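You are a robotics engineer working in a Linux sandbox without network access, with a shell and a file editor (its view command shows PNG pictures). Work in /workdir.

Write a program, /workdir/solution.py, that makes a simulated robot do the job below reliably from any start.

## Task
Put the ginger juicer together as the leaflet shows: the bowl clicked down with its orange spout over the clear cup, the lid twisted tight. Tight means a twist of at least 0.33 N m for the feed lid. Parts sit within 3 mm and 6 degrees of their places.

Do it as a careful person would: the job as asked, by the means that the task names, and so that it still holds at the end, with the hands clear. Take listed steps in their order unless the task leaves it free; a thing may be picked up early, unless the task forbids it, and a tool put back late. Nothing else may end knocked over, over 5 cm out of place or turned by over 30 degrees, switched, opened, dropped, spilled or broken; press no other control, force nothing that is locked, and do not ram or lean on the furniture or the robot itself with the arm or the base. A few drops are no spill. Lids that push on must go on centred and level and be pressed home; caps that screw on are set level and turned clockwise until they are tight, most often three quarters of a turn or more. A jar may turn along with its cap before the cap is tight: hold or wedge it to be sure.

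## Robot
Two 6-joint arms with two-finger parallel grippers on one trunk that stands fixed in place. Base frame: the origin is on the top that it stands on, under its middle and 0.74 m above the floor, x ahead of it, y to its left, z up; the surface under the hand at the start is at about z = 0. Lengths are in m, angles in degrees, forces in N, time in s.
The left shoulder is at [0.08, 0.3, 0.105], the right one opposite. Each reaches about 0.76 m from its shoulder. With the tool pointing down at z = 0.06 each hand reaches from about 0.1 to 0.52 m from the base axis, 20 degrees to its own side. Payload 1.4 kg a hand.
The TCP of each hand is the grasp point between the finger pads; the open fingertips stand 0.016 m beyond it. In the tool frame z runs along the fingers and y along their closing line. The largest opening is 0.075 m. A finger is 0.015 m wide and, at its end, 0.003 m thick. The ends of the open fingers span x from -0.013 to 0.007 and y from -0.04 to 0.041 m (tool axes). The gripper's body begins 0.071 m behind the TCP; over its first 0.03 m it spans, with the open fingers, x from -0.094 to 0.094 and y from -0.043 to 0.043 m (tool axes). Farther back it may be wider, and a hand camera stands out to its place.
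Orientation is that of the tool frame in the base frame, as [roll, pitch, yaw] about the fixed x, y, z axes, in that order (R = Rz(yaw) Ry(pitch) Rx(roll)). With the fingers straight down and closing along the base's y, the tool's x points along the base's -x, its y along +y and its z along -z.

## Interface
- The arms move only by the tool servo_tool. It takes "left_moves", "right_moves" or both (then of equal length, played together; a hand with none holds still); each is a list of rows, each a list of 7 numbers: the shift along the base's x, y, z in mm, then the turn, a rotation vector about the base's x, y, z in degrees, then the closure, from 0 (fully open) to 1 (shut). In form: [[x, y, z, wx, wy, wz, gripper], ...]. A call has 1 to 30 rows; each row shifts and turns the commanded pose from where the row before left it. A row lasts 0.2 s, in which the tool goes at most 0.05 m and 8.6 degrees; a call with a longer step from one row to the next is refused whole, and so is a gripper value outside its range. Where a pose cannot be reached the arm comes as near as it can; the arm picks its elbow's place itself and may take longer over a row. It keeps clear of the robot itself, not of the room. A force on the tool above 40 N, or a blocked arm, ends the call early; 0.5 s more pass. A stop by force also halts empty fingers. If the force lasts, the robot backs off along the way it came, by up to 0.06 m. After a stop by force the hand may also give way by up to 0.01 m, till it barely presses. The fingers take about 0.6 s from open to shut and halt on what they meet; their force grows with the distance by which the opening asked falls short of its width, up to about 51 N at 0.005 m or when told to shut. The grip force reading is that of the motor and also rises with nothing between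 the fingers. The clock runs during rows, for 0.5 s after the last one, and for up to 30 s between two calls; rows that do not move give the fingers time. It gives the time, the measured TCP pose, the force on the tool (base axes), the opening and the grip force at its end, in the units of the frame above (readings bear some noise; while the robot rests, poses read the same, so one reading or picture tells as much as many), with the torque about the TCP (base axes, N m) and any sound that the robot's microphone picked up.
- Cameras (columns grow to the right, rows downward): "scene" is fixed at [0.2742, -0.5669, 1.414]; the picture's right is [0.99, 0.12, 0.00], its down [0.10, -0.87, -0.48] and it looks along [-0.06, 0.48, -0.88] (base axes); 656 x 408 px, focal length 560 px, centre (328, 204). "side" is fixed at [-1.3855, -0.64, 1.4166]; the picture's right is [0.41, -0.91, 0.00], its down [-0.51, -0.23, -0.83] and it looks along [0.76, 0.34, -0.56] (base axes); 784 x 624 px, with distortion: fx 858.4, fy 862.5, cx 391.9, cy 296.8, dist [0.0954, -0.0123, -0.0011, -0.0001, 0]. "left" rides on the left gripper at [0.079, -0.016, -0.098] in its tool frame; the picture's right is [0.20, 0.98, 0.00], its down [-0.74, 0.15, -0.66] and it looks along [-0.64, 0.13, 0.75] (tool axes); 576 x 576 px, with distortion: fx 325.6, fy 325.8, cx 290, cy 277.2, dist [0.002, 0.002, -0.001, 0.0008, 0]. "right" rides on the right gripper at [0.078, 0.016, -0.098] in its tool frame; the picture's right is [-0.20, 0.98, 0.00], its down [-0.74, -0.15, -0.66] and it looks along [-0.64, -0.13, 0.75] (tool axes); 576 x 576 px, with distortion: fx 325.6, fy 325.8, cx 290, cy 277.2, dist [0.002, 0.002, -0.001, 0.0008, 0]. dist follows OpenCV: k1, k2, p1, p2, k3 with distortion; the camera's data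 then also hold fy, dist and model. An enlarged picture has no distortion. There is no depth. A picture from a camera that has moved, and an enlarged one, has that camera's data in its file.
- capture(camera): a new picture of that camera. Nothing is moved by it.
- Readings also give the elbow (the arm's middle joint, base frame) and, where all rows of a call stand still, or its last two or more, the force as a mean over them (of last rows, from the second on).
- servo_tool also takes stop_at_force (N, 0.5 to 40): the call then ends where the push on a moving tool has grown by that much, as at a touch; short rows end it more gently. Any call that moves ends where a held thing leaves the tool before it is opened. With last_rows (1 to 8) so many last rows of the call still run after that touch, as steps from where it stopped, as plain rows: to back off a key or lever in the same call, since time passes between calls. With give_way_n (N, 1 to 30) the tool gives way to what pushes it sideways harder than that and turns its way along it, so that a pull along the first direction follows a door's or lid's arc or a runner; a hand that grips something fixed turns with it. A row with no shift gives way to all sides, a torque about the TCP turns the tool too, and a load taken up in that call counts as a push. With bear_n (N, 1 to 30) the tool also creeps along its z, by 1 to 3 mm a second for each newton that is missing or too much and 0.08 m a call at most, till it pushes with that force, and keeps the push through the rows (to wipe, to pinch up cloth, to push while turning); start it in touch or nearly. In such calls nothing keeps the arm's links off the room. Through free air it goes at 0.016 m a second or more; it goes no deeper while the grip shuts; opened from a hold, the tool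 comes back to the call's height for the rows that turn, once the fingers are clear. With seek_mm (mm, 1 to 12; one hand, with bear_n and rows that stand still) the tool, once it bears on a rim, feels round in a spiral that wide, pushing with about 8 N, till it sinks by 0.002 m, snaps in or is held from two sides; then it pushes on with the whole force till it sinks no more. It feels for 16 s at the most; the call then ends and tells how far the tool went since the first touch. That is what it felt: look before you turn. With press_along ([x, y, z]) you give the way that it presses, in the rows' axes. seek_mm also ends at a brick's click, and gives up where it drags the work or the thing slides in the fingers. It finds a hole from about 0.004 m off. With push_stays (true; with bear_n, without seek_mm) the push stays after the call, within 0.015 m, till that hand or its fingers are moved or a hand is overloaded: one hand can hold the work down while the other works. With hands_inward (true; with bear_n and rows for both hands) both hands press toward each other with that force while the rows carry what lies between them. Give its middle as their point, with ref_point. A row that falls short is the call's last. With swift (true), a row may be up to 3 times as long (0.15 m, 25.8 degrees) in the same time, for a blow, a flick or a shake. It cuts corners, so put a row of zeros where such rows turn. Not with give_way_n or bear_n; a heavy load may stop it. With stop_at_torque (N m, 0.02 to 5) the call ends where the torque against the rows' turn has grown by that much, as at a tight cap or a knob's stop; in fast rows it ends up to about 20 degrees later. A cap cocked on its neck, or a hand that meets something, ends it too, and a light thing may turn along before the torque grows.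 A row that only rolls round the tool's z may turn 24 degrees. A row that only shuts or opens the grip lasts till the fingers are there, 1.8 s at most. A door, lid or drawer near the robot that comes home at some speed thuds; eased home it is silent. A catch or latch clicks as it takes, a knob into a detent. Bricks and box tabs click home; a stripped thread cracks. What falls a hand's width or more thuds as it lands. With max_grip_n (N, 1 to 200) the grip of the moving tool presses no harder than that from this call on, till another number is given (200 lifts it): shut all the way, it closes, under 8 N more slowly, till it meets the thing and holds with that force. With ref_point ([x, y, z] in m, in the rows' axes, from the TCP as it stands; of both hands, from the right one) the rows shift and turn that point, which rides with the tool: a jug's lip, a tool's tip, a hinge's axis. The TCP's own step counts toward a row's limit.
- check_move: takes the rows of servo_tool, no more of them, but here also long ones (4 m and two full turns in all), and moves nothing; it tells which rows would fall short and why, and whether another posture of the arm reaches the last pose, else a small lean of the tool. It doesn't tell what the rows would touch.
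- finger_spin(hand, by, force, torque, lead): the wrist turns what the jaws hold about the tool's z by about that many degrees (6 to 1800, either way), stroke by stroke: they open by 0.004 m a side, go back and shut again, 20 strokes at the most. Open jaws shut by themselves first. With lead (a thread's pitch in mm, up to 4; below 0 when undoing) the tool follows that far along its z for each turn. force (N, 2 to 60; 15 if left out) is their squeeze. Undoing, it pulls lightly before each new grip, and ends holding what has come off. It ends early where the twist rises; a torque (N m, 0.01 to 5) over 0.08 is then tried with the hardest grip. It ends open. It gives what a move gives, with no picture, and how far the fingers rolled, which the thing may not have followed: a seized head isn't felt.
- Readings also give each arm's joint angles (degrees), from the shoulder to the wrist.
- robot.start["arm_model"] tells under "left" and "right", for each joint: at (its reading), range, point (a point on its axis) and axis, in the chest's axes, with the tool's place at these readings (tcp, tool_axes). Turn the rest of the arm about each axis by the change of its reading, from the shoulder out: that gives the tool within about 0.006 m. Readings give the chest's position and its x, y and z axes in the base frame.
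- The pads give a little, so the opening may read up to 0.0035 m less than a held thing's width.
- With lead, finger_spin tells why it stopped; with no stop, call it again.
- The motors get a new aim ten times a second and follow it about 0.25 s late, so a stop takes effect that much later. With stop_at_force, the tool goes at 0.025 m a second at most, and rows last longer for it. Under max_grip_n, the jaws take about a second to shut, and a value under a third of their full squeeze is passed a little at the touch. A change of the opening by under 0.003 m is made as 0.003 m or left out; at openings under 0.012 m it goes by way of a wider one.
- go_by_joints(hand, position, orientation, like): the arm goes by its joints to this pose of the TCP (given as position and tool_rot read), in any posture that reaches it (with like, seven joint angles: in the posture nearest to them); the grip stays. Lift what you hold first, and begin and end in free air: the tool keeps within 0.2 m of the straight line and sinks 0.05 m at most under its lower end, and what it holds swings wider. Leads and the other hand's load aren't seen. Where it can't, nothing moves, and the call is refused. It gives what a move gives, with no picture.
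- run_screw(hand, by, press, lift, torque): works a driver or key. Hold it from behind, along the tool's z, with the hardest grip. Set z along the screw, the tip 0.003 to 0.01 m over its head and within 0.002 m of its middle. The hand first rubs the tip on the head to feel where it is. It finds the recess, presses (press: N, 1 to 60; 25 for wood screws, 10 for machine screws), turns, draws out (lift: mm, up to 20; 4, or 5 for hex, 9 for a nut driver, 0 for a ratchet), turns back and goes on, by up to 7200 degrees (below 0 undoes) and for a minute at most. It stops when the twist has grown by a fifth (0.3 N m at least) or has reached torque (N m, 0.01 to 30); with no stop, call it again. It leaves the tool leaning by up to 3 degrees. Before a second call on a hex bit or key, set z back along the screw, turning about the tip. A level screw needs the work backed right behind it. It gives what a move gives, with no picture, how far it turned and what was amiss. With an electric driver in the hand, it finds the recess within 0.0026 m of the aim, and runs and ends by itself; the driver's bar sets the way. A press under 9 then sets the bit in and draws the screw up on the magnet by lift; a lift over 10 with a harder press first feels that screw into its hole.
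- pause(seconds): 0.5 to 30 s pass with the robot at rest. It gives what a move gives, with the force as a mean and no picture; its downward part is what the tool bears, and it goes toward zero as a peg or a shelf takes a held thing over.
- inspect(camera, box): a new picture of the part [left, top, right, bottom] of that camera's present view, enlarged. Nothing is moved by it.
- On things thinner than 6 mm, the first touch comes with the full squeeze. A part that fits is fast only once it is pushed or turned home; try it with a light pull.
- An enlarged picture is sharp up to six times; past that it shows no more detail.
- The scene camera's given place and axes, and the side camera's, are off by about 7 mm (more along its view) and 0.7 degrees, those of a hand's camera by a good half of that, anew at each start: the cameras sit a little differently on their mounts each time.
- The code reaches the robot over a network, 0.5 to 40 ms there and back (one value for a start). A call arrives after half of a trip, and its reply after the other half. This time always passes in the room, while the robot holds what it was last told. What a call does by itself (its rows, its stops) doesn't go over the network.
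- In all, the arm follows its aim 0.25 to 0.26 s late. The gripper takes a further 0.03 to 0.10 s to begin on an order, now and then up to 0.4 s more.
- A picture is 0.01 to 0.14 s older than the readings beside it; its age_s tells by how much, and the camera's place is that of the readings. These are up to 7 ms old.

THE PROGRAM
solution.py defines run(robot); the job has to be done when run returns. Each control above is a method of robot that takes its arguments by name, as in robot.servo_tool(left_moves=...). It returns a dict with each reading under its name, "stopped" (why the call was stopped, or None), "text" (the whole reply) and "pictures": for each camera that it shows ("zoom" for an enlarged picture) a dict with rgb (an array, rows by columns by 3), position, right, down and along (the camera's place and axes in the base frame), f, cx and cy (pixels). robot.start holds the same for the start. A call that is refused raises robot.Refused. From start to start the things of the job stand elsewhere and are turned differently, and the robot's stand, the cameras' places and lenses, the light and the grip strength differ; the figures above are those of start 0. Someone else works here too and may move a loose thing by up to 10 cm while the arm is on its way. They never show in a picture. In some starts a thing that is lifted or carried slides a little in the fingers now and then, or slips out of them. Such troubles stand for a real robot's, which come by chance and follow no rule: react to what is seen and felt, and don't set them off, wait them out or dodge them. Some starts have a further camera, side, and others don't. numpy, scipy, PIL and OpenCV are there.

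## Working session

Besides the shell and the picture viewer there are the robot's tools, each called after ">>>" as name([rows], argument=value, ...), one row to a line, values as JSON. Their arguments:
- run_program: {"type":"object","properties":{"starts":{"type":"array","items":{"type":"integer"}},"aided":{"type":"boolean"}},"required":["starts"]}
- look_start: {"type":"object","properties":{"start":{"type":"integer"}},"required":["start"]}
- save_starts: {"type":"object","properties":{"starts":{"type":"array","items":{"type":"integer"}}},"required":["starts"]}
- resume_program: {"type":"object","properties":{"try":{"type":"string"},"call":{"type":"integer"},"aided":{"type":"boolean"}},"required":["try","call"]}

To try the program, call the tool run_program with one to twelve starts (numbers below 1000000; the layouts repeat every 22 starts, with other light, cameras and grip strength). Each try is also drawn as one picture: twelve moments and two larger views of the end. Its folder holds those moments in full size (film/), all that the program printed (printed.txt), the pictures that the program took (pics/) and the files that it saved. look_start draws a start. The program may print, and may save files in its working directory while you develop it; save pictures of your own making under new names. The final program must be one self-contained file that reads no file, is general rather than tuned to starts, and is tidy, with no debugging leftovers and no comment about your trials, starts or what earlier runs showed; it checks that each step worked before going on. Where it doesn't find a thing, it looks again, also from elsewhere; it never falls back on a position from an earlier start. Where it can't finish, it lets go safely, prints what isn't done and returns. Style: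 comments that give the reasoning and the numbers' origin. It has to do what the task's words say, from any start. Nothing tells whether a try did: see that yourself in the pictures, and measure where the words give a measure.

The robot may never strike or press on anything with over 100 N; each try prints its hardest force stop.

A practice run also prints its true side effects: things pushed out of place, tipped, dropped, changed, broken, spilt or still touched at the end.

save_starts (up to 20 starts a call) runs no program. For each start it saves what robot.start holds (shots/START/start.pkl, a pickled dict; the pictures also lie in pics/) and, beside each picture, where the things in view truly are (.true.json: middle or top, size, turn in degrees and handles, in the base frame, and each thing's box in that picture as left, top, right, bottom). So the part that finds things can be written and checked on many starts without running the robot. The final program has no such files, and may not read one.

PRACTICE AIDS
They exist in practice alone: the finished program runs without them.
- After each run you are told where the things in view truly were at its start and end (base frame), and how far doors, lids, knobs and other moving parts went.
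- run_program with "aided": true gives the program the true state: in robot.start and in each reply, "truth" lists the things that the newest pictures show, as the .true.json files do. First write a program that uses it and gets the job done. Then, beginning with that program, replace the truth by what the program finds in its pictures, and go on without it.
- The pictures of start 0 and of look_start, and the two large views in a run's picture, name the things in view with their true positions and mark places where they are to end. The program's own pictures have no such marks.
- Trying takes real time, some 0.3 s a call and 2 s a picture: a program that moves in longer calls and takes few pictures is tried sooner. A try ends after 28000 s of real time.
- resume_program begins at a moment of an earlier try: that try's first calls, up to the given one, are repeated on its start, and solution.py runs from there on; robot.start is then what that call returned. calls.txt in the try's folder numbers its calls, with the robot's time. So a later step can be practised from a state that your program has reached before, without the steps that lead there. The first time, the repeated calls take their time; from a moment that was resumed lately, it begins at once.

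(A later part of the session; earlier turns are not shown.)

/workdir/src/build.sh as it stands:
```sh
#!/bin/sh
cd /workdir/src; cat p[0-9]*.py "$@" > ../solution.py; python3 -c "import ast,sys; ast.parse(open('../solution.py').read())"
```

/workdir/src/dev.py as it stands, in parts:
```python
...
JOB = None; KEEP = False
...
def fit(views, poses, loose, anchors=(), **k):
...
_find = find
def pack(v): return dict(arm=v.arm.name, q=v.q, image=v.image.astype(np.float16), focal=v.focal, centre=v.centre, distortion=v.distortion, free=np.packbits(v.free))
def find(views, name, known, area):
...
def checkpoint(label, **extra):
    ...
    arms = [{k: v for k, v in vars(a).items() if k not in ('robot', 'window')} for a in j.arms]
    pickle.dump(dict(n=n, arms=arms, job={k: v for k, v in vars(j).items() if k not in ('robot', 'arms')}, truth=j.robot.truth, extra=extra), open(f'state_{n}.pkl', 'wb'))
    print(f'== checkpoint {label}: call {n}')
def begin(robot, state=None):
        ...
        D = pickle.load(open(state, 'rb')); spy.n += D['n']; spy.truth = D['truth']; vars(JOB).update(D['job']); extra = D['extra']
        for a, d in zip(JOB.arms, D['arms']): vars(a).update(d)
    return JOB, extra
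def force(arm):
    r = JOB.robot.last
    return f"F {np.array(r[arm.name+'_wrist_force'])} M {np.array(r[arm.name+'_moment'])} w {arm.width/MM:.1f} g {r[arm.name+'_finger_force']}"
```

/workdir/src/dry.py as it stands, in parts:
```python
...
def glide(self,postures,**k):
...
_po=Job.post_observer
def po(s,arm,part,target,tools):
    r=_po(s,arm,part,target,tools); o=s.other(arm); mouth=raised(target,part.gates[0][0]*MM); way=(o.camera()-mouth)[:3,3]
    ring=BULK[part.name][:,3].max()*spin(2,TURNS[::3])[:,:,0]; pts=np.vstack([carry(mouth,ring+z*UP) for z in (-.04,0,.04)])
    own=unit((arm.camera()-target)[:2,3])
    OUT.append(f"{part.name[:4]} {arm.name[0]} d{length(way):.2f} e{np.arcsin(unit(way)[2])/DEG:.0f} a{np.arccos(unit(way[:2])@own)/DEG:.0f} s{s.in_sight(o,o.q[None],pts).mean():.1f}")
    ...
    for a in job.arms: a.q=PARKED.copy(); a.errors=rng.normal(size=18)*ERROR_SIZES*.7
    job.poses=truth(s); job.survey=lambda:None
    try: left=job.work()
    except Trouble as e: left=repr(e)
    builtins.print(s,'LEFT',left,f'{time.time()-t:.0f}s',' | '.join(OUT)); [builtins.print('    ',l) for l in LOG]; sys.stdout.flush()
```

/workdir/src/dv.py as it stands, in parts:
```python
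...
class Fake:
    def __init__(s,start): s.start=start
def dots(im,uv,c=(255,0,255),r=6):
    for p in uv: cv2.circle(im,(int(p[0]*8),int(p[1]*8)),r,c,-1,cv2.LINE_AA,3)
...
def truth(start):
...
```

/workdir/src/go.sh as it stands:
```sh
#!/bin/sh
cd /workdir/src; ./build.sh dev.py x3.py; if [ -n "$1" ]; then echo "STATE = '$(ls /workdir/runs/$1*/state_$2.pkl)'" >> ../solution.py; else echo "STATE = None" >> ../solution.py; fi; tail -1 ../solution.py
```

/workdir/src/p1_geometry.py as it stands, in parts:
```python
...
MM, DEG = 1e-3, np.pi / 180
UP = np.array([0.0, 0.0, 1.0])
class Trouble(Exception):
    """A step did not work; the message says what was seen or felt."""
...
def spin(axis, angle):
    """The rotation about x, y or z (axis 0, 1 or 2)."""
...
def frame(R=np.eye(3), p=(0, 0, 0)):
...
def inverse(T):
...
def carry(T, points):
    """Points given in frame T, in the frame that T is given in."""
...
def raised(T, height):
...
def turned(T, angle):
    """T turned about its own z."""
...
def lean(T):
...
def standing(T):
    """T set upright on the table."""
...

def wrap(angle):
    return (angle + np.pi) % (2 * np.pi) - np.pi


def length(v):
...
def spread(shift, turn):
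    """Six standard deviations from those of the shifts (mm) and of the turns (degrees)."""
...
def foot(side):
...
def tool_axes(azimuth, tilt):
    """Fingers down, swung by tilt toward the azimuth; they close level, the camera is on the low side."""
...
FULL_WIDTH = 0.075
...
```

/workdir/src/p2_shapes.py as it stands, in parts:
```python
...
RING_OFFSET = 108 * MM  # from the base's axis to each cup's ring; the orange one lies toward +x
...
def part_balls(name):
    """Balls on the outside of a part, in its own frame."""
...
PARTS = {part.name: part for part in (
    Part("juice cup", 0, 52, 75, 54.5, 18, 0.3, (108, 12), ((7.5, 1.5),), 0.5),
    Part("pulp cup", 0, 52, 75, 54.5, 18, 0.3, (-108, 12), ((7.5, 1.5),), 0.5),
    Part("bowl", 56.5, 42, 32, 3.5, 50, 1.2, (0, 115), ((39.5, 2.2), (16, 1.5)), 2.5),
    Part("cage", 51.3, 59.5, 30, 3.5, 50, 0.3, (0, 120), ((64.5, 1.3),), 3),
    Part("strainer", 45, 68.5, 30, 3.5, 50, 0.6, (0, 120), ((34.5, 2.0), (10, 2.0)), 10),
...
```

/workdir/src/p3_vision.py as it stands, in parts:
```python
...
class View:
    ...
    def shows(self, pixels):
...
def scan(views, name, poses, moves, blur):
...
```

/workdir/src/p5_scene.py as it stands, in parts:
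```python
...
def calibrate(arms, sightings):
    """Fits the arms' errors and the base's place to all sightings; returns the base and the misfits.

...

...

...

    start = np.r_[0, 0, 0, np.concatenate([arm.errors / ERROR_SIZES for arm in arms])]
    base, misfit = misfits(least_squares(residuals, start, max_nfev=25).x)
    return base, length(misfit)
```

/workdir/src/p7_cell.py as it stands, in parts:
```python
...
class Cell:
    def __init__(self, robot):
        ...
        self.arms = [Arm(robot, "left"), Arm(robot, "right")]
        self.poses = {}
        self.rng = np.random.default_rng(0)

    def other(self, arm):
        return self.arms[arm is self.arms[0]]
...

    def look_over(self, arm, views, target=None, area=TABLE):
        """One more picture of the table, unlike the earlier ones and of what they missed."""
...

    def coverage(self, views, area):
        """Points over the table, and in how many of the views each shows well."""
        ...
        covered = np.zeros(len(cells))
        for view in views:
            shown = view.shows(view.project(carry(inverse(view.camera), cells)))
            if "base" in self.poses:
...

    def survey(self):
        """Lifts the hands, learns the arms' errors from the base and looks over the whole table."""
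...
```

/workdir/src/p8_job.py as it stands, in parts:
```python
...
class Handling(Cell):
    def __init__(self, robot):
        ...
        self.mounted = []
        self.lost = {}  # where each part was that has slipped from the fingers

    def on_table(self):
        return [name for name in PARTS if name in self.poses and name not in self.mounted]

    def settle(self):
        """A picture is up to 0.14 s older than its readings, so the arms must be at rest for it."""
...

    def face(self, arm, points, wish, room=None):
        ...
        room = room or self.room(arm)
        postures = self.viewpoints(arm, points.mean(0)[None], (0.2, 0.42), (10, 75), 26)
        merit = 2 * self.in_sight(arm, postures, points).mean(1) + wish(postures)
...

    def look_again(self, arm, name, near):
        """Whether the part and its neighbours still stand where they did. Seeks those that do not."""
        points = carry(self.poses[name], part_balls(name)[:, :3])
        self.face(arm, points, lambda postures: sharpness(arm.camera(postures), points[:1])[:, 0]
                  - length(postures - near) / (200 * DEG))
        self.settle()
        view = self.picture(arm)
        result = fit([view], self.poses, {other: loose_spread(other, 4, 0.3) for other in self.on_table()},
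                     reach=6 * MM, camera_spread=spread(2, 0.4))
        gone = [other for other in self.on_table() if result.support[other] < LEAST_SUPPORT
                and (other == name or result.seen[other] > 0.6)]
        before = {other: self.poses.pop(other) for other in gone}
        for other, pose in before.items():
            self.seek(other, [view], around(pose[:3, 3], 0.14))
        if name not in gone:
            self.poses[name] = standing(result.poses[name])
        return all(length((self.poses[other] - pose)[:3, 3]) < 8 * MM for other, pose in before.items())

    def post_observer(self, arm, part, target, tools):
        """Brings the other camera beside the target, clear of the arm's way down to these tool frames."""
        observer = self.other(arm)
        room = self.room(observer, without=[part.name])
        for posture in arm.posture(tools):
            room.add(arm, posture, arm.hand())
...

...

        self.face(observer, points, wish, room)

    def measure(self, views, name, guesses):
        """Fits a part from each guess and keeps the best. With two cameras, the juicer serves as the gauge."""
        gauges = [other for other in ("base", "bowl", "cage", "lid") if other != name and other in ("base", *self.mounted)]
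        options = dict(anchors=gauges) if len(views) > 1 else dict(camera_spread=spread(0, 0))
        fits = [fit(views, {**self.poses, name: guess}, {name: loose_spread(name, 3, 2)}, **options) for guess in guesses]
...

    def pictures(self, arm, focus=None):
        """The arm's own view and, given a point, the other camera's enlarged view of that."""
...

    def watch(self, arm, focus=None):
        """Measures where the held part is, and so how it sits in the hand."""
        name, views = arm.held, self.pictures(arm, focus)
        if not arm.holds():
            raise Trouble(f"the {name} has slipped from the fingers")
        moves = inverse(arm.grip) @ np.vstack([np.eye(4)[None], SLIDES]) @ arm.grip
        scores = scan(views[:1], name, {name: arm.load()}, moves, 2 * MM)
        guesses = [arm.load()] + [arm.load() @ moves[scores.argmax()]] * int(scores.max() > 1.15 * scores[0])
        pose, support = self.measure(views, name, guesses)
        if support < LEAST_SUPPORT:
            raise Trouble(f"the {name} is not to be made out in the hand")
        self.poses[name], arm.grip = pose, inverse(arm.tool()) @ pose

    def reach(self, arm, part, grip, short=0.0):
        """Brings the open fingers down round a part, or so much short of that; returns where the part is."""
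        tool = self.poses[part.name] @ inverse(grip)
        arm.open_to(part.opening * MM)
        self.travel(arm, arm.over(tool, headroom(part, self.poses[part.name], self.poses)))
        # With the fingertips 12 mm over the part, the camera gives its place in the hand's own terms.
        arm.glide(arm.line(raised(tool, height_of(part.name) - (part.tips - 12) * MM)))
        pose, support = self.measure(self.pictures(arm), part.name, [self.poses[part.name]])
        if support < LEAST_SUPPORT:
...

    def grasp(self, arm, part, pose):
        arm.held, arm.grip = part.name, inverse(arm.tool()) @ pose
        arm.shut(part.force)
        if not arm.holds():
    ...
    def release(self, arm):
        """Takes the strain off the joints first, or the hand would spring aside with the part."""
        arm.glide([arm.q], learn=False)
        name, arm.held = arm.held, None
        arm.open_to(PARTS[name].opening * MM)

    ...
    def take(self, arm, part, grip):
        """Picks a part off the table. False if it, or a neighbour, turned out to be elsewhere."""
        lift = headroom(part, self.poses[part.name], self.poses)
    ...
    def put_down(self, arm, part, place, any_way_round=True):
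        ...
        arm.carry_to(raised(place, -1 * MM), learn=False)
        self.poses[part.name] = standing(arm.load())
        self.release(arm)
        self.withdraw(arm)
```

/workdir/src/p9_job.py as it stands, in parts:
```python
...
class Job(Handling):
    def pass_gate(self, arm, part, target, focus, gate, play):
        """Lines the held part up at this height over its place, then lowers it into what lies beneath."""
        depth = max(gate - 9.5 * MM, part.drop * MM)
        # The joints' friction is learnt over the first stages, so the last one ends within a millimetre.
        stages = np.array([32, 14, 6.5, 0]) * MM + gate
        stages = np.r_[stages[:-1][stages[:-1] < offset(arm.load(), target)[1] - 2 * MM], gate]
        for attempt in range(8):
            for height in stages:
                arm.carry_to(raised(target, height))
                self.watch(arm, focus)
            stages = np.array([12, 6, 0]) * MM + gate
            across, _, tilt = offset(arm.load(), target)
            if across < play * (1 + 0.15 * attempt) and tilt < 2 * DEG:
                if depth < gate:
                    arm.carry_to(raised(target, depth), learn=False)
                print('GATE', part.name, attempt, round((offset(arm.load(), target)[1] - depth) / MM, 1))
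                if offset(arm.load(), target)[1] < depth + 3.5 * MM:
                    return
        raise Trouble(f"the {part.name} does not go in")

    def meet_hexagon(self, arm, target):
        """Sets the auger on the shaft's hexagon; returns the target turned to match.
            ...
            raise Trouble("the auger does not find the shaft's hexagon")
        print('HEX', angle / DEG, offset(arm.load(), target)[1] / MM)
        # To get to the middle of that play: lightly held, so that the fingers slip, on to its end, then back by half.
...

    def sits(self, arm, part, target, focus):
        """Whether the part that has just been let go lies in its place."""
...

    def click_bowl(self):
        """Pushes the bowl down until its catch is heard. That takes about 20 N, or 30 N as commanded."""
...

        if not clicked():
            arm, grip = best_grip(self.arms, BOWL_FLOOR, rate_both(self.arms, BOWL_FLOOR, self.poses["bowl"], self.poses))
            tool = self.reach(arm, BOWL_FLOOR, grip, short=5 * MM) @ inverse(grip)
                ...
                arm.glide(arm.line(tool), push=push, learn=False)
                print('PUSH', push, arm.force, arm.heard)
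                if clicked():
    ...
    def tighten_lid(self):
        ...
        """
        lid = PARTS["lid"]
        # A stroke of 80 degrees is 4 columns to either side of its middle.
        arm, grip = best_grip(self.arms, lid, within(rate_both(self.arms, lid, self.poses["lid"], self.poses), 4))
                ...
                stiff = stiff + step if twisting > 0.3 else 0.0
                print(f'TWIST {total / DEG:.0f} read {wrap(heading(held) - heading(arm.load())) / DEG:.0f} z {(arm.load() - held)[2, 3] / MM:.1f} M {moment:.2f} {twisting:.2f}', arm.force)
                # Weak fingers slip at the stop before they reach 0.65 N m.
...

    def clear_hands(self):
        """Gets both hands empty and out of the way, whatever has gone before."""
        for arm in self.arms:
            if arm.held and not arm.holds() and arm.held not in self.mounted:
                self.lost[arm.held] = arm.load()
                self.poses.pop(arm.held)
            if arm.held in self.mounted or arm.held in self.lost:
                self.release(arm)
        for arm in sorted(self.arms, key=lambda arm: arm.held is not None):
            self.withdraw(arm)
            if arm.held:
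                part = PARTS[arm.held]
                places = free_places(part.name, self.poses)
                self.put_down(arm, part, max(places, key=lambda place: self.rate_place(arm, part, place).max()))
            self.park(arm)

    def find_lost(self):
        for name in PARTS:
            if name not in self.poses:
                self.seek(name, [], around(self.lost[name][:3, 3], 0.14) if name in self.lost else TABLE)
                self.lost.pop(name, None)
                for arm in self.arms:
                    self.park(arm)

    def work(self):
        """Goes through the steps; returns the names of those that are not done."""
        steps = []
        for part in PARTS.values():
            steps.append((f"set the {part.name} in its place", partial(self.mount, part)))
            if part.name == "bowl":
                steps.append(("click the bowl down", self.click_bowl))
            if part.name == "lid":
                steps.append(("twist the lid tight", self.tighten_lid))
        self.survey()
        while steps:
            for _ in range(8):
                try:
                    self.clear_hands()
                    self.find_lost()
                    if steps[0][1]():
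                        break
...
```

View /tmp/a.png

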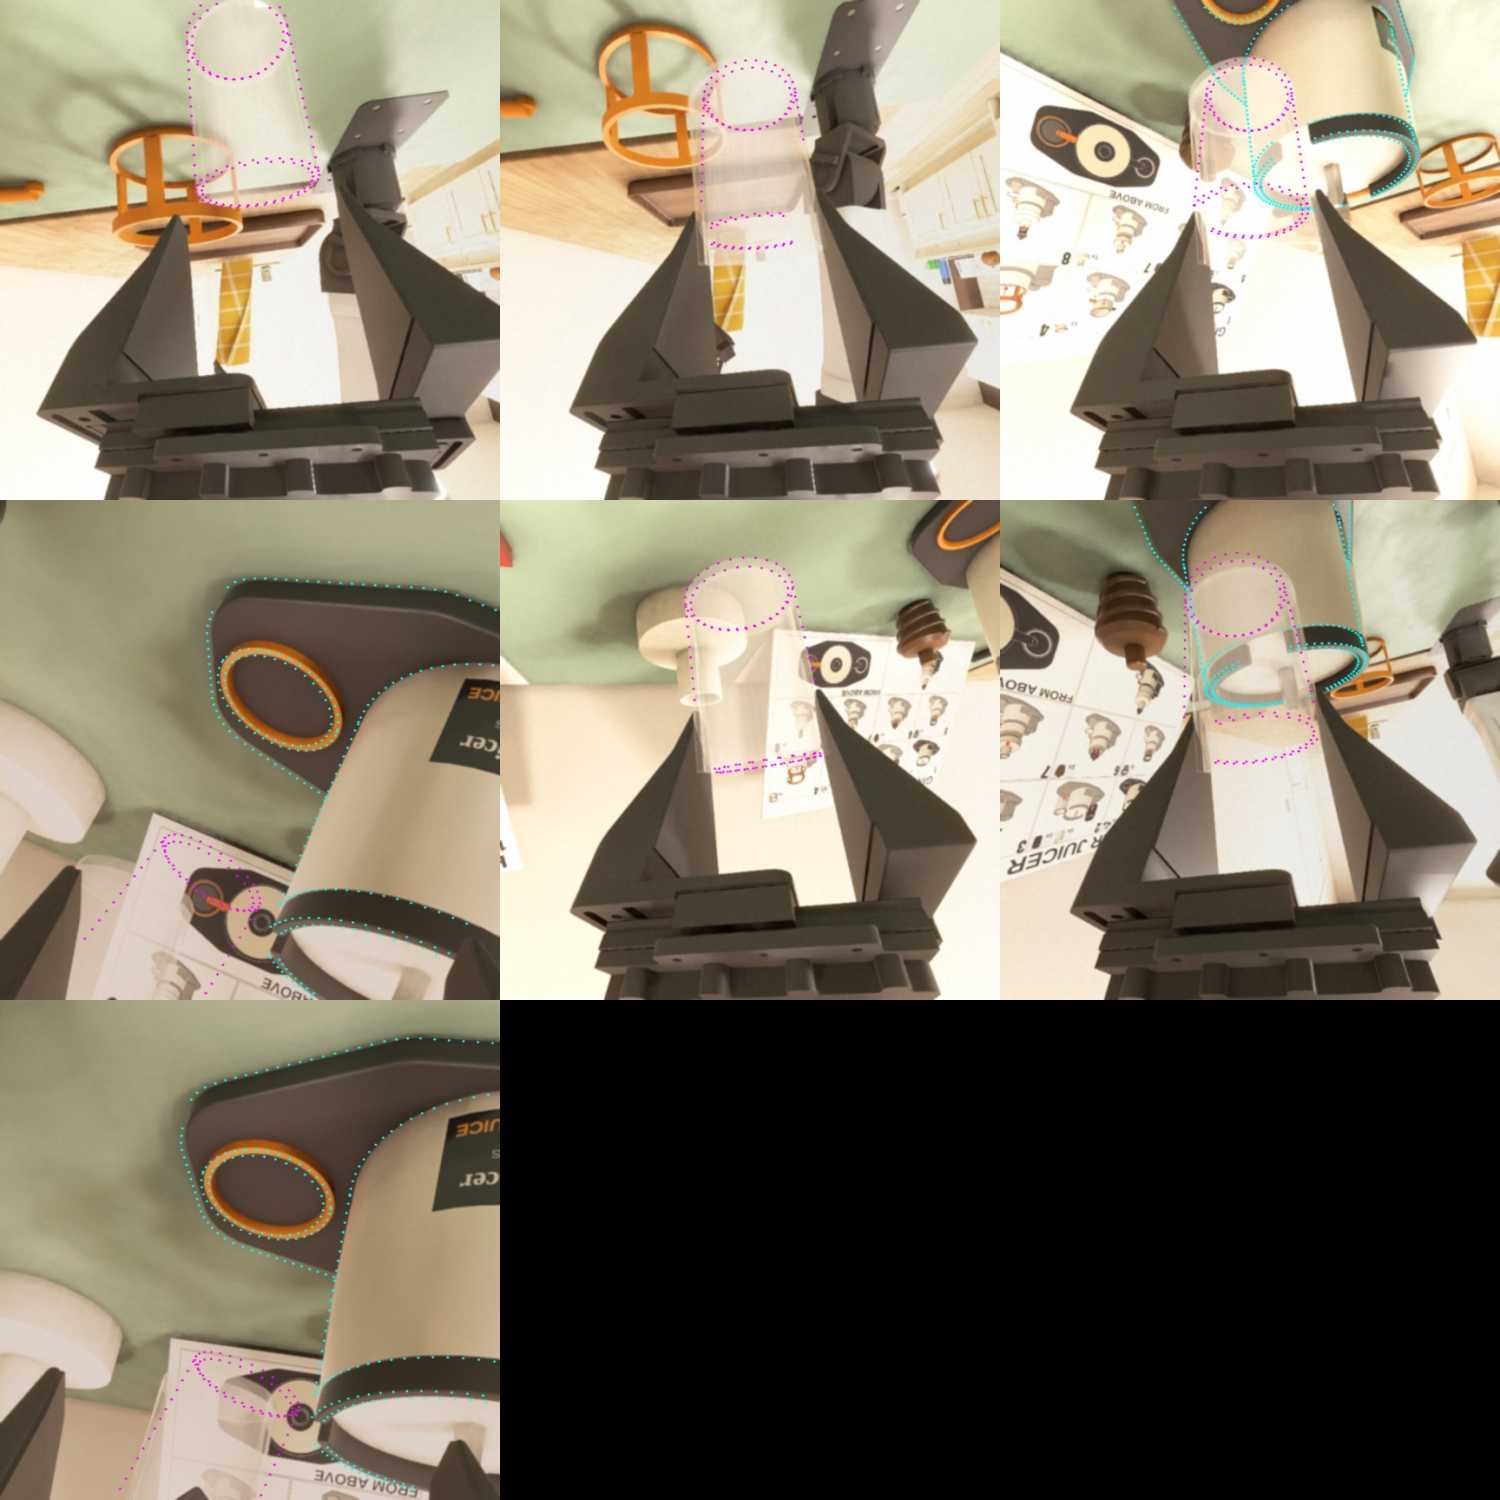

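```bash
cd /workdir/src; cat > ed.py <<'E'
def sub(f,a,b):
    s=open(f).read(); assert s.count(a)==1,(f,a,s.count(a)); open(f,'w').write(s.replace(a,b))
def between(f,a,b,new):
    s=open(f).read(); i=s.index(a); j=s.index(b,i+1) if b else len(s); open(f,'w').write(s[:i]+new+s[j:])
E
python3 - <<'E'
from ed import *
# ---- cell: survey / seek
sub('p7_cell.py','''        self.poses = {}
''','''        self.poses = {}
        self.views = []      # of the table, taken since anything on it last moved
        self.sightings = []  # of the base
''')
between('p7_cell.py','    def look_over(','    def coverage(','''    def look_over(self, arm, target=None, area=TABLE):
        """One more picture of the table, unlike the earlier ones and of what they missed."""
        cells, covered = self.coverage(area)
        if target is None:
            targets = self.rng.choice(cells, 30, p=0.3 ** covered / (0.3 ** covered).sum())
        else:
            targets = [target + 0.06 * UP]
        postures = self.viewpoints(arm, targets, (0.28, 0.46), (28, 80), 8)
        gain = (self.in_sight(arm, postures, cells) * sharpness(arm.camera(postures), cells)) @ 0.4 ** covered
        novelty = np.min([np.full(len(postures), 70 * DEG)]
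                         + [length(postures - view.q) for view in self.views if view.arm is arm], axis=0)
        merit = gain / max(gain.max(initial=0), 1e-6) + novelty / (50 * DEG)
        self.go_to_first(arm, postures[self.best_free(arm, postures, merit, self.room(arm))])
        self.views.append(self.picture(arm))
        return self.views[-1]

''')
sub('p7_cell.py','def coverage(self, views, area):','def coverage(self, area):')
sub('p7_cell.py','        for view in views:\n            shown','        for view in self.views:\n            shown')
between('p7_cell.py','    def survey(',None,'''    def learn(self, arm):
        """Learns an arm's errors from seven sightings of the base, in postures as unlike as may be."""
        for y in np.tile([0.05, 0.2, -0.15, 0.0, 0.35, -0.3], 2) * arm.side:
            count = sum(view.arm is arm for view, _, _ in self.sightings)
            if count == 7:
                return
            known = "base" in self.poses
            target = self.poses["base"][:3, 3] if known else np.array([0.3, y, 0])
            view = self.look_over(arm, target)
            if count == 0:
                arm.mount = find_mount([arm.window, view], FULL_WIDTH)
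            sighting = sight_base(view, around(target, 0.05 if count else 0.1) if known else TABLE)
            if sighting:
                self.sightings.append((view, *sighting))
                self.poses["base"] = calibrate(self.arms, self.sightings)
        if count < 5:
            raise Trouble(f"the base is not to be made out with the {arm.name} camera")

    def survey(self):
        """Lifts the hands, learns the arms' errors and looks over the whole table."""
        for arm in self.arms:
            if not self.views:
                # The hands start low. They can only rise if the fingers swing outward as they go.
                start = arm.tool()[:3, 3]
                arm.take_stock(self.robot.pause(seconds=0.5))
                arm.play(arm.line(frame(tool_axes(0, 25 * DEG), (start[0] - 0.04, start[1], 0.25))))
        for arm in self.arms:
            self.park(self.other(arm))
            self.learn(arm)
            for _ in range(3):
                self.look_over(arm)
        # The base's own frame has the orange ring on its +x side.
        ring = np.array([RING_OFFSET, 0, 16 * MM]) + 30 * MM * spin(2, TURNS)[:, :, 0]
        base = facing_orange(self.views, self.poses["base"], ring)
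        if base is not None:
            self.poses["base"] = base
        return base is not None

    def seek(self, name, area):
        """Finds a thing in the views; takes more of them, with either arm and ever wider, until it shows."""
        self.poses.pop(name, None)
        near, far = sorted(self.arms, key=lambda arm: length(foot(arm.side)[:2] - area.mean(0)))
        for attempt, arm in enumerate((near, far, near, far, near, far, None)):
            pose = find(self.views, name, self.poses, area) if len(self.views) > 1 else None
            if pose is not None:
                self.poses[name] = pose
                return
            if arm is None:
                raise Trouble(f"the {name} is not to be seen")
            if attempt == 2 and name in PARTS:
                area = TABLE
            self.park(self.other(arm))
            for _ in range(3):
                self.look_over(arm, area=area)
''')
sub('p5_scene.py','''    """Fits the arms' errors and the base's place to all sightings; returns the base and the misfits.''','''    """Fits the arms' errors and the base's place to all sightings; returns the base's frame.''')
sub('p5_scene.py','''    base, misfit = misfits(least_squares(residuals, start, max_nfev=25).x)
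    return base, length(misfit)
''','''    return misfits(least_squares(residuals, start, max_nfev=25).x)[0]
''')
# ---- handling
between('p8_job.py','    def look_again(','    def post_observer(','''    def look_again(self, arm, name, near):
        """Whether the part and its neighbours still are where they were. Those that are not are lost."""
        points = carry(self.poses[name], part_balls(name)[:, :3])
        self.face(arm, points, lambda postures: sharpness(arm.camera(postures), points[:1])[:, 0]
                  - length(postures - near) / (200 * DEG))
        self.views = self.pictures(arm)
        loose = {other: loose_spread(other, 4, 0.3) for other in PARTS if other not in self.mounted}
        result = fit(self.views, self.poses, loose, reach=6 * MM, camera_spread=spread(2, 0.4))
        gone = [other for other in loose if result.support[other] < LEAST_SUPPORT
                and (other == name or result.seen[other] > 0.6)]
        if name not in gone and on_table(self.poses[name]):
            self.poses[name] = standing(result.poses[name])
        self.lost.update({other: self.poses.pop(other) for other in gone})
        return not gone

''')
between('p8_job.py','    def on_table(self)','    def settle(','')
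sub('p8_job.py','# where each part was that has slipped from the fingers','# where each part was last that has slipped from the fingers or been moved')
sub('p1_geometry.py','''def wrap(angle):''','''def on_table(T):
    """Whether a part at T stands upright on the table; the base's plate is 12 mm high."""
    return T[2, 3] < 6 * MM and lean(T) < 5 * DEG


def wrap(angle):''')
sub('p8_job.py','''        """Brings the other camera beside the target, clear of the arm's way down to these tool frames."""''',
'''        """Brings the other camera beside the target, clear of the arm's way down to these tool frames.

        Returns the point that it is to watch, or None if there is no room for it.
        """''')
sub('p8_job.py','''        self.face(observer, points, wish, room)
''','''        try:
            self.face(observer, points, wish, room)
        except NoWay:
            return None
        return mouth[:3, 3] + 25 * MM * UP
''')
sub('p8_job.py','(0.2, 0.42), (10, 75), 26)','(0.2, 0.42), (3, 75), 26)')
between('p8_job.py','    def measure(','    def pictures(','''    def measure(self, views, name, guess):
        """A part's pose and its support, fitted from a guess. With two cameras, the juicer serves as the gauge."""
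        gauges = [other for other in ("base", "bowl", "cage", "lid") if other != name and other in ("base", *self.mounted)]
        options = dict(anchors=gauges) if len(views) > 1 else dict(camera_spread=spread(0, 0))
        result = fit(views, {**self.poses, name: guess}, {name: loose_spread(name, 3, 2)}, **options)
        return result.poses[name], result.support[name]

''')
between('p8_job.py','    def watch(','    def reach(','''    def watch(self, arm, focus=None):
        """Measures where the held part is, and so how it sits in the hand; whether it could be made out."""
        name, views = arm.held, self.pictures(arm, focus)
        if not arm.holds():
            raise Trouble(f"the {name} has slipped from the fingers")
        pose, support = self.measure(views, name, arm.load())
        slid = arm.tool() @ np.vstack([np.eye(4)[None], SLIDES]) @ arm.grip
        scores = scan(views[:1], name, {name: slid[0]}, inverse(slid[0]) @ slid, 2 * MM)
        if scores.max() > 1.2 * scores[0]:
            # Against a busy background some slide always fits a little better, so it has to fit clearly better.
            other, more = self.measure(views, name, slid[scores.argmax()])
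            if more > 1.2 * support + 0.05:
                pose, support = other, more
        if support > LEAST_SUPPORT:
            arm.grip = inverse(arm.tool()) @ pose
        return support > LEAST_SUPPORT

''')
sub('p8_job.py','self.measure(self.pictures(arm), part.name, [self.poses[part.name]])','self.measure(self.pictures(arm), part.name, self.poses[part.name])')
sub('p8_job.py','''        arm.held, arm.grip = part.name, inverse(arm.tool()) @ pose
''','''        arm.held, arm.grip, self.views = part.name, inverse(arm.tool()) @ pose, []
''')
sub('p8_job.py','''        arm.glide([arm.q], learn=False)
        name, arm.held = arm.held, None
''','''        self.poses[arm.held] = arm.load()
        arm.glide([arm.q], learn=False)
        name, arm.held = arm.held, None
''')
sub('p8_job.py','''        self.poses[part.name] = standing(arm.load())
        self.release(arm)
''','''        self.release(arm)
        self.poses[part.name] = standing(self.poses[part.name])
''')
sub('p8_job.py','"""Picks a part off the table. False','"""Picks a part up. False')
# ---- job
between('p9_job.py','    def pass_gate(','    def meet_hexagon(','''    def pass_gate(self, arm, part, target, focus, gate, play):
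        """Lines the held part up at this height over its place, then lowers it into what lies beneath."""
        depth = max(gate - 9.5 * MM, part.drop * MM)
        # The joints' friction is learnt over the first stages, so the last one ends within a millimetre.
        stages = [stage for stage in (32, 14, 6.5) if gate + (stage + 2) * MM < offset(arm.load(), target)[1]] + [0]
        for attempt in range(8):
            for stage in stages:
                arm.carry_to(raised(target, gate + stage * MM))
                seen = stage in (14, 0) and self.watch(arm, focus)
            stages = (12, 6, 0)
            across, _, tilt = offset(arm.load(), target)
            if seen and across < play * (1 + 0.15 * attempt) and tilt < 2 * DEG:
                if depth < gate:
                    arm.carry_to(raised(target, depth), learn=False)
                print('GATE', part.name, attempt, round((offset(arm.load(), target)[1] - depth) / MM, 1)) #DEV
                if offset(arm.load(), target)[1] < depth + 3.5 * MM:
                    return
        raise Trouble(f"the {part.name} does not go in")

''')
between('p9_job.py','    def sits(','    def click_bowl(','''    def sits(self, arm, name, target, focus):
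        """Whether the part that has been let go lies in its place."""
        views = self.pictures(arm, focus)
        pose, support = max((self.measure(views, name, guess) for guess in (target, self.poses[name])),
                            key=lambda result: result[1])
        across, height, tilt = offset(pose, target)
        print('SITS', name, across / MM, height / MM, tilt / DEG, support) #DEV
        # A part that rests on a rim or a thread leans by 3 degrees or more, or lies 4 mm or more too high.
        good = support > LEAST_SUPPORT and across < 4.5 * MM and abs(height) < 3.5 * MM and tilt < 2.2 * DEG
        self.poses[name] = target if good else pose
        return good

    def set_in(self, arm, part):
        """Takes the held part to its place and lets it go there; whether it has come to sit."""
        target = self.bring(arm, part, place_of(part.name, self.poses["base"]), part.name != "bowl")
        heights = np.array([0, 0.5]) * headroom(part, target, self.poses)
        focus = self.post_observer(arm, part, target, raised(target, heights) @ inverse(arm.grip))
        self.watch(arm)
        for gate, play in part.gates:
            self.pass_gate(arm, part, target, focus, gate * MM, play * MM)
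        if part.name == "auger":
            target = self.meet_hexagon(arm, target)
        if part.drop < part.gates[-1][0]:
            arm.carry_to(raised(target, part.drop * MM), learn=False)
        self.release(arm)
        self.withdraw(arm)
        return self.sits(arm, part.name, target, focus)

    def mount(self, part):
        """Takes a part to its place, or one stage nearer; whether it is there."""
        self.get_ready()
        arm, grip, stopover = plan(self.arms, part, self.poses)
        print('PLAN', part.name, arm.name, round(180 - lean(grip) / DEG), None if stopover is None else stopover[:2, 3]) #DEV
        if self.take(arm, part, grip):
            if stopover is not None:
                self.put_down(arm, part, stopover, part.name != "bowl")
            elif self.set_in(arm, part):
                self.mounted.append(part.name)
        return part.name in self.mounted

''')
sub('p9_job.py','''        if not clicked():
            arm, grip''','''        self.get_ready()
        if not clicked():
            arm, grip''')
sub('p9_job.py','''        lid = PARTS["lid"]
''','''        self.get_ready()
        lid = PARTS["lid"]
''')
sub('p9_job.py','''            self.release(arm)
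            arm.glide(arm.posture(turned(start''','''            self.release(arm)
            arm.glide(arm.posture(turned(start''')
between('p9_job.py','    def clear_hands(',None,'''    def clear_hands(self):
        """Gets both hands empty and out of the way, whatever has gone before."""
        for arm in self.arms:
            name = arm.held
            if name in self.mounted:
                self.release(arm)
            elif name and not arm.holds():
                self.release(arm)
                self.lost[name] = self.poses.pop(name)
        for arm in sorted(self.arms, key=lambda arm: arm.held is not None):
            self.withdraw(arm)
            if arm.held:
                part = PARTS[arm.held]
                places = free_places(part.name, self.poses)
                self.put_down(arm, part, max(places, key=lambda place: self.rate_place(arm, part, place).max()))
            self.park(arm)
        return True

    def get_ready(self):
        """Clears the hands and finds whatever is not known."""
        self.clear_hands()
        # Bold things come first, since what is found cannot be mistaken for a later one.
        for name in ("leaflet", "lid", "cage", "strainer", "pulp cup", "bowl", "pusher", "auger", "juice cup"):
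            if name in self.lost:
                self.seek(name, around(self.lost.pop(name)[:3, 3], 0.14))
            elif name not in self.poses:
                self.seek(name, LEAFLET_AREA if name == "leaflet" else TABLE)
        for arm in self.arms:
            self.park(arm)

    def steps(self):
        yield "find the juicer's base", self.survey
        for part in PARTS.values():
            yield f"set the {part.name} in its place", partial(self.mount, part)
            if part.name == "bowl":
                yield "click the bowl down", self.click_bowl
            if part.name == "lid":
                yield "twist the lid tight", self.tighten_lid

    def carry_out(self, text, step):
        """Repeats a step until it reports that it has worked; whether it did."""
        for _ in range(8):
            try:
                if step():
                    return True
            except (Trouble, self.robot.Refused) as trouble:
                print(f"Trying to {text}: {trouble}.")
        return False


def run(robot):
    job = Job(robot)
    steps = list(job.steps())
    while steps and job.carry_out(*steps[0]):
        steps.pop(0)
    if not job.carry_out("take the hands clear", job.clear_hands):
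        steps.append(("take the hands clear", None))
    print("Not done: " + "; ".join(text for text, _ in steps) + "." if steps else "The juicer is put together.")
''')
for k in ("print('HEX', angle","print('PUSH'","print(f'TWIST"):
    s=open('p9_job.py').read().split('\n'); s=[l+' #DEV' if k in l else l for l in s]; open('p9_job.py','w').write('\n'.join(s))
E
cat > x3.py <<'E'
import builtins, traceback
def print(*a, **k):
    with open('dbg.txt', 'a') as o: builtins.print(*a, **k, file=o)
    if str(a[0]).startswith(('Trying', 'Not done', 'The juicer')) or 'STOPPED' in str(a[0:2]) or 'thud' in str(a[0:2]): builtins.print(f'[{JOB.robot.n}]', *a)
_co = Job.carry_out
def carry_out(self, text, step):
    if text in getattr(self, 'did', ()): return True
    r = _co(self, text, step)
    if r and 'clear' not in text: self.did = getattr(self, 'did', ()) + (text,)
    if 'base' in text: pickle.dump(dict(views=[pack(v) for v in self.views], poses=self.poses, arms=[(a.errors, a.mount) for a in JOB.arms], truth=dict(JOB.robot.truth)), open('survey.pkl', 'wb'))
    checkpoint(text + f' cpu {time.process_time():.0f}'); return r
Job.carry_out = carry_out
_run = run
def run(robot):
    global Job
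    job, extra = begin(robot, STATE); J = Job
    job.__class__ = J; Job = lambda robot: job
    try: _run(robot)
    except Exception as e:
        print(traceback.format_exc()); builtins.print('CRASH', repr(e))
    finally: Job = J
E
python3 - <<'E'
from ed import *
sub('dev.py',"if k not in ('robot', 'arms')}, truth","if k not in ('robot', 'arms', 'views', 'sightings')}, packed=[pack(v) for v in j.views] if len(j.views) > 10 else [], truth")
sub('dev.py',"""        for a, d in zip(JOB.arms, D['arms']): vars(a).update(d)
""","""        for a, d in zip(JOB.arms, D['arms']): vars(a).update(d)
        for d in D.get('packed', ()):
            v = View.__new__(View); v.__dict__.update(d); v.arm = JOB.arms[d['arm'] == 'right']; v.image = d['image'].astype(np.float32)
            v.free = np.unpackbits(d['free'])[:v.image[..., 0].size].reshape(v.image.shape[:2]); v.fields = {}; JOB.views.append(v)
""")
sub('dev.py',"image=v.image.astype(np.float16)","image=v.image.astype(np.float16)")
sub('dry.py','''    job.poses=truth(s); job.survey=lambda:None
    try: left=job.work()
    except Trouble as e: left=repr(e)
''','''    job.poses=truth(s); job.survey=lambda:True
    steps=list(job.steps())
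    while steps and job.carry_out(*steps[0]): steps.pop(0)
    left=[t for t,_ in steps]
''')
sub('dry.py',"    r=_po(s,arm,part,target,tools); o","    r=_po(s,arm,part,target,tools)\n    if r is None: OUT.append('NO OBSERVER'); return r\n    o")
sub('dv.py',"    def __init__(s,start): s.start=start\n","    Refused=KeyboardInterrupt\n    def __init__(s,start): s.start=start\n")
E
grep -n "release" p9_job.py; df -h /workdir | tail -1; du -sh ../runs; ./build.sh; export OMP_NUM_THREADS=1 OPENBLAS_NUM_THREADS=1; (python3 dry.py 1 2 10 4 > /tmp/d1.txt 2>&1 & python3 dry.py 1 17 18 > /tmp/d2.txt 2>&1; wait); cat /tmp/d1.txt /tmp/d2.txt
```

```text
77:        self.release(arm)
141:                    self.release(arm)
144:            self.release(arm)
153:                self.release(arm)
155:                self.release(arm)
/dev/vda        252G  4.2G   77G   6% /
2.6G	../runs
2 LEFT [] 13s juic r d0.35 e44 a86 s1.0 | pulp l d0.34 e41 a80 s1.0 | bowl l d0.30 e24 a95 s1.0 | cage l d0.31 e7 a116 s1.0 | stra l d0.31 e22 a114 s1.0 | auge l d0.28 e21 a96 s1.0 | lid r d0.28 e9 a89 s0.9 | push r d0.24 e5 a79 s1.0
10 LEFT [] 17s juic r d0.34 e26 a107 s1.0 | pulp l d0.31 e27 a90 s1.0 | bowl l d0.34 e16 a55 s1.0 | cage l d0.31 e28 a97 s1.0 | stra l d0.30 e24 a94 s1.0 | auge r d0.27 e11 a81 s1.0 | lid r d0.28 e13 a95 s0.9 | push l d0.24 e17 a84 s1.0
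4 LEFT [] 16s juic r d0.32 e27 a86 s1.0 | pulp l d0.32 e35 a86 s1.0 | bowl l d0.31 e4 a69 s1.0 | cage l d0.35 e16 a95 s1.0 | stra l d0.28 e23 a91 s1.0 | auge l d0.26 e12 a103 s1.0 | lid l d0.35 e17 a92 s1.0 | push r d0.24 e12 a86 s1.0
17 LEFT [] 24s juic r d0.31 e26 a90 s1.0 | pulp l d0.34 e25 a84 s1.0 | bowl l d0.35 e20 a64 s1.0 | cage l d0.29 e13 a118 s1.0 | stra l d0.33 e20 a96 s1.0 | auge l d0.26 e24 a70 s1.0 | lid r d0.33 e15 a104 s1.0 | push r d0.23 e19 a65 s1.0
18 LEFT [] 16s juic r d0.39 e41 a87 s1.0 | pulp l d0.33 e34 a86 s1.0 | bowl l d0.29 e21 a85 s1.0 | cage l d0.31 e16 a60 s1.0 | stra l d0.32 e21 a76 s1.0 | auge l d0.25 e22 a69 s1.0 | lid r d0.28 e5 a122 s0.9 | push l d0.21 e20 a92 s1.0
```

```bash
cd /workdir/src; ./go.sh
```

```text
STATE = None
```

>>> run_program(starts=[48,61,62,66], aided=true)

```text
start 48: the program ran to its end; ended at 1483 s after 745 calls; force stops 0; side effects: none; picture: runs/036_start48/film.png
truly, at the start (base frame, m): pulp cup middle [0.085, 0.084, 0.04], turned 106.0 degrees; juice cup middle [0.182, 0.33, 0.04], turned 80.0 degrees; wiper cage middle [0.2, 0.452, 0.035], turned 97.0 degrees; cone strainer middle [0.171, -0.132, 0.04], turned 104.0 degrees; juicer auger middle [0.463, 0.098, 0.041], turned 83.0 degrees; juicer pusher middle [0.183, 0.23, 0.042], turned 10.0 degrees; juicer bowl middle [0.429, 0.387, 0.033], turned -81.0 degrees; feed lid middle [0.383, -0.116, 0.05], turned 117.0 degrees; juicer base middle [0.33, 0.145, 0.076], turned -90.0 degrees; cross bar middle [0.44, -0.42, 0.012], turned -87.0 degrees; drip pan middle [0.281, -0.396, 0.015], turned -65.0 degrees; juicer leaflet middle [0.619, 0.145, 0.133], turned -90.0 degrees; honey press frame middle [0.33, -0.605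, 0.08], turned -90.0 degrees; spindle rest middle [0.462, -0.635, 0.02], turned -90.0 degrees; honey press leaflet middle [0.619, -0.605, 0.133], turned -90.0 degrees
truly, at the end (base frame, m): pulp cup middle [0.33, 0.253, 0.052], turned 93.0 degrees; juice cup middle [0.33, 0.038, 0.052], turned -95.0 degrees; wiper cage middle [0.33, 0.145, 0.155], turned -12.0 degrees; cone strainer middle [0.33, 0.145, 0.16], turned 150.0 degrees; juicer pusher middle [0.33, 0.145, 0.258], turned 3.0 degrees; juicer bowl middle [0.33, 0.146, 0.148], turned -91.0 degrees; feed lid middle [0.33, 0.145, 0.221], turned 52.0 degrees; honey press frame middle [0.33, -0.605, 0.08], turned -90.0 degrees; spindle rest middle [0.462, -0.635, 0.02], turned -90.0 degrees; comb basket middle [0.3, -0.81, 0.04], turned -90.0 degrees; walnut tray middle [0.22, 0.8, 0.014], turned -90.0 degrees; pressing plate middle [0.43, -0.805, 0.024], turned -90.0 degrees; drip pan middle [0.281, -0.396, 0.015], turned -65.0 degrees; cross bar middle [0.44, -0.42, 0.012], turned -87.0 degrees; honey press leaflet middle [0.619, -0.605, 0.133], turned -90.0 degrees
[745] The juicer is put together.

start 61: the program ran to its end; ended at 1340 s after 674 calls; force stops 0; side effects: none; picture: runs/036_start61/film.png
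truly, at the start (base frame, m): pulp cup middle [0.094, 0.102, 0.04], turned 38.0 degrees; juice cup middle [0.158, 0.332, 0.04], turned 106.0 degrees; wiper cage middle [0.168, 0.458, 0.035], turned -33.0 degrees; cone strainer middle [0.132, -0.072, 0.04], turned 134.0 degrees; juicer auger middle [0.461, 0.021, 0.041], turned -94.0 degrees; juicer pusher middle [0.448, 0.133, 0.042], turned 91.0 degrees; juicer bowl middle [0.431, 0.457, 0.033], turned -174.0 degrees; feed lid middle [0.488, -0.159, 0.05], turned 154.0 degrees; juicer base middle [0.33, 0.145, 0.076], turned -90.0 degrees; cross bar middle [0.44, -0.42, 0.012], turned -87.0 degrees; drip pan middle [0.281, -0.396, 0.015], turned -65.0 degrees; juicer leaflet middle [0.612, 0.161, 0.133], turned -90.0 degrees; honey press frame middle [0.33, -0.605, 0.08], turned -90.0 degrees; spindle rest middle [0.462, -0.635, 0.02], turned -90.0 degrees; honey press leaflet middle [0.619, -0.605, 0.133], turned -90.0 degrees
truly, at the end (base frame, m): pulp cup middle [0.33, 0.252, 0.052], turned 28.0 degrees; juice cup middle [0.33, 0.038, 0.052], turned 5.0 degrees; wiper cage middle [0.331, 0.144, 0.155], turned -144.0 degrees; cone strainer middle [0.33, 0.145, 0.16], turned -176.0 degrees; juicer auger middle [0.33, 0.145, 0.165], turned -149.0 degrees; juicer pusher middle [0.33, 0.146, 0.258], turned 60.0 degrees; juicer bowl middle [0.33, 0.146, 0.148], turned -90.0 degrees; feed lid middle [0.33, 0.145, 0.221], turned 104.0 degrees; honey press frame middle [0.33, -0.605, 0.08], turned -90.0 degrees; spindle rest middle [0.462, -0.635, 0.02], turned -90.0 degrees; comb basket middle [0.3, -0.81, 0.04], turned -90.0 degrees; drip pan middle [0.281, -0.396, 0.015], turned -65.0 degrees; walnut tray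 middle [0.22, 0.8, 0.014], turned -90.0 degrees; pressing plate middle [0.43, -0.805, 0.024], turned -90.0 degrees; cross bar middle [0.44, -0.42, 0.012], turned -87.0 degrees; honey press leaflet middle [0.619, -0.605, 0.133], turned -90.0 degrees
[674] The juicer is put together.

start 62: the program ran to its end; ended at 1053 s after 499 calls; force stops 0; side effects: none; picture: runs/036_start62/film.png
truly, at the start (base frame, m): pulp cup middle [0.172, 0.094, 0.04], turned 179.0 degrees; juice cup middle [0.19, 0.235, 0.04], turned -5.0 degrees; wiper cage middle [0.183, 0.433, 0.035], turned 130.0 degrees; cone strainer middle [0.212, -0.211, 0.04], turned -128.0 degrees; juicer auger middle [0.469, -0.001, 0.041], turned -100.0 degrees; juicer pusher middle [0.19, -0.056, 0.042], turned -69.0 degrees; juicer bowl middle [0.43, 0.371, 0.033], turned -78.0 degrees; feed lid middle [0.499, -0.156, 0.05], turned -82.0 degrees; juicer base middle [0.33, 0.145, 0.076], turned -90.0 degrees; cross bar middle [0.44, -0.42, 0.012], turned -87.0 degrees; drip pan middle [0.281, -0.396, 0.015], turned -65.0 degrees; juicer leaflet middle [0.619, 0.145, 0.133], turned -90.0 degrees; honey press frame middle [0.33, -0.605, 0.08], turned -90.0 degrees; honey press leaflet middle [0.619, -0.605, 0.133], turned -90.0 degrees
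truly, at the end (base frame, m): pulp cup middle [0.33, 0.254, 0.052], turned 138.0 degrees; juice cup middle [0.329, 0.038, 0.052], turned 25.0 degrees; wiper cage middle [0.329, 0.144, 0.155], turned 90.0 degrees; cone strainer middle [0.33, 0.145, 0.16], turned -99.0 degrees; juicer pusher middle [0.33, 0.145, 0.258], turned -40.0 degrees; juicer bowl middle [0.33, 0.146, 0.148], turned -91.0 degrees; feed lid middle [0.33, 0.145, 0.221], turned -113.0 degrees; honey press frame middle [0.33, -0.605, 0.08], turned -90.0 degrees; spindle rest middle [0.462, -0.635, 0.02], turned -90.0 degrees; comb basket middle [0.3, -0.81, 0.04], turned -90.0 degrees; drip pan middle [0.281, -0.396, 0.015], turned -65.0 degrees; cross bar middle [0.44, -0.42, 0.012], turned -87.0 degrees; walnut tray middle [0.22, 0.8, 0.014], turned -90.0 degrees; honey press leaflet middle [0.619, -0.605, 0.133], turned -90.0 degrees; pressing plate middle [0.43, -0.805, 0.024], turned -90.0 degrees
[499] The juicer is put together.

start 66: the program ran to its end; ended at 1245 s after 590 calls; force stops 0; side effects: none; picture: runs/036_start66/film.png
truly, at the start (base frame, m): pulp cup middle [0.168, -0.106, 0.04], turned -41.0 degrees; juice cup middle [0.204, 0.24, 0.04], turned -98.0 degrees; wiper cage middle [0.204, 0.394, 0.035], turned 160.0 degrees; cone strainer middle [0.285, -0.097, 0.04], turned -77.0 degrees; juicer auger middle [0.467, 0.026, 0.041], turned -99.0 degrees; juicer pusher middle [0.103, 0.055, 0.042], turned 109.0 degrees; juicer bowl middle [0.432, 0.357, 0.033], turned -88.0 degrees; feed lid middle [0.489, -0.185, 0.05], turned 1.0 degrees; cross bar middle [0.44, -0.42, 0.012], turned -87.0 degrees; juicer base middle [0.33, 0.145, 0.076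], turned -90.0 degrees; drip pan middle [0.281, -0.396, 0.015], turned -65.0 degrees; juicer leaflet middle [0.619, 0.145, 0.133], turned -90.0 degrees; honey press frame middle [0.33, -0.605, 0.08], turned -90.0 degrees; spindle rest middle [0.462, -0.635, 0.02], turned -90.0 degrees; honey press leaflet middle [0.619, -0.605, 0.133], turned -90.0 degrees
truly, at the end (base frame, m): pulp cup middle [0.331, 0.254, 0.052], turned 13.0 degrees; juice cup middle [0.329, 0.036, 0.052], turned -118.0 degrees; wiper cage middle [0.331, 0.144, 0.155], turned 70.0 degrees; cone strainer middle [0.331, 0.145, 0.16], turned -100.0 degrees; juicer auger middle [0.33, 0.145, 0.165], turned -93.0 degrees; juicer pusher middle [0.329, 0.145, 0.258], turned -171.0 degrees; juicer bowl middle [0.33, 0.146, 0.148], turned -91.0 degrees; feed lid middle [0.33, 0.145, 0.221], turned -30.0 degrees; honey press frame middle [0.33, -0.605, 0.08], turned -90.0 degrees; spindle rest middle [0.462, -0.635, 0.02], turned -90.0 degrees; comb basket middle [0.3, -0.81, 0.04], turned -90.0 degrees; drip pan middle [0.281, -0.396, 0.015], turned -65.0 degrees; cross bar middle [0.44, -0.42, 0.012], turned -87.0 degrees; walnut tray middle [0.22, 0.8, 0.014], turned -90.0 degrees; pressing plate middle [0.43, -0.805, 0.024], turned -90.0 degrees; honey press leaflet middle [0.619, -0.605, 0.133], turned -90.0 degrees
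[334]   [334] STOPPED stopped in row 9 (left hand): the held thing left the tool; the commanded pose is now the measured one
[335] Trying to set the auger in its place: the left arm was stopped: stopped in row 9 (left hand): the held thing left the tool; the commanded pose is now the measured one.
[501] Trying to twist the lid tight: no free way for the left arm.
[501] Trying to twist the lid tight: no free way for the left arm.
[590] The juicer is put together.
```

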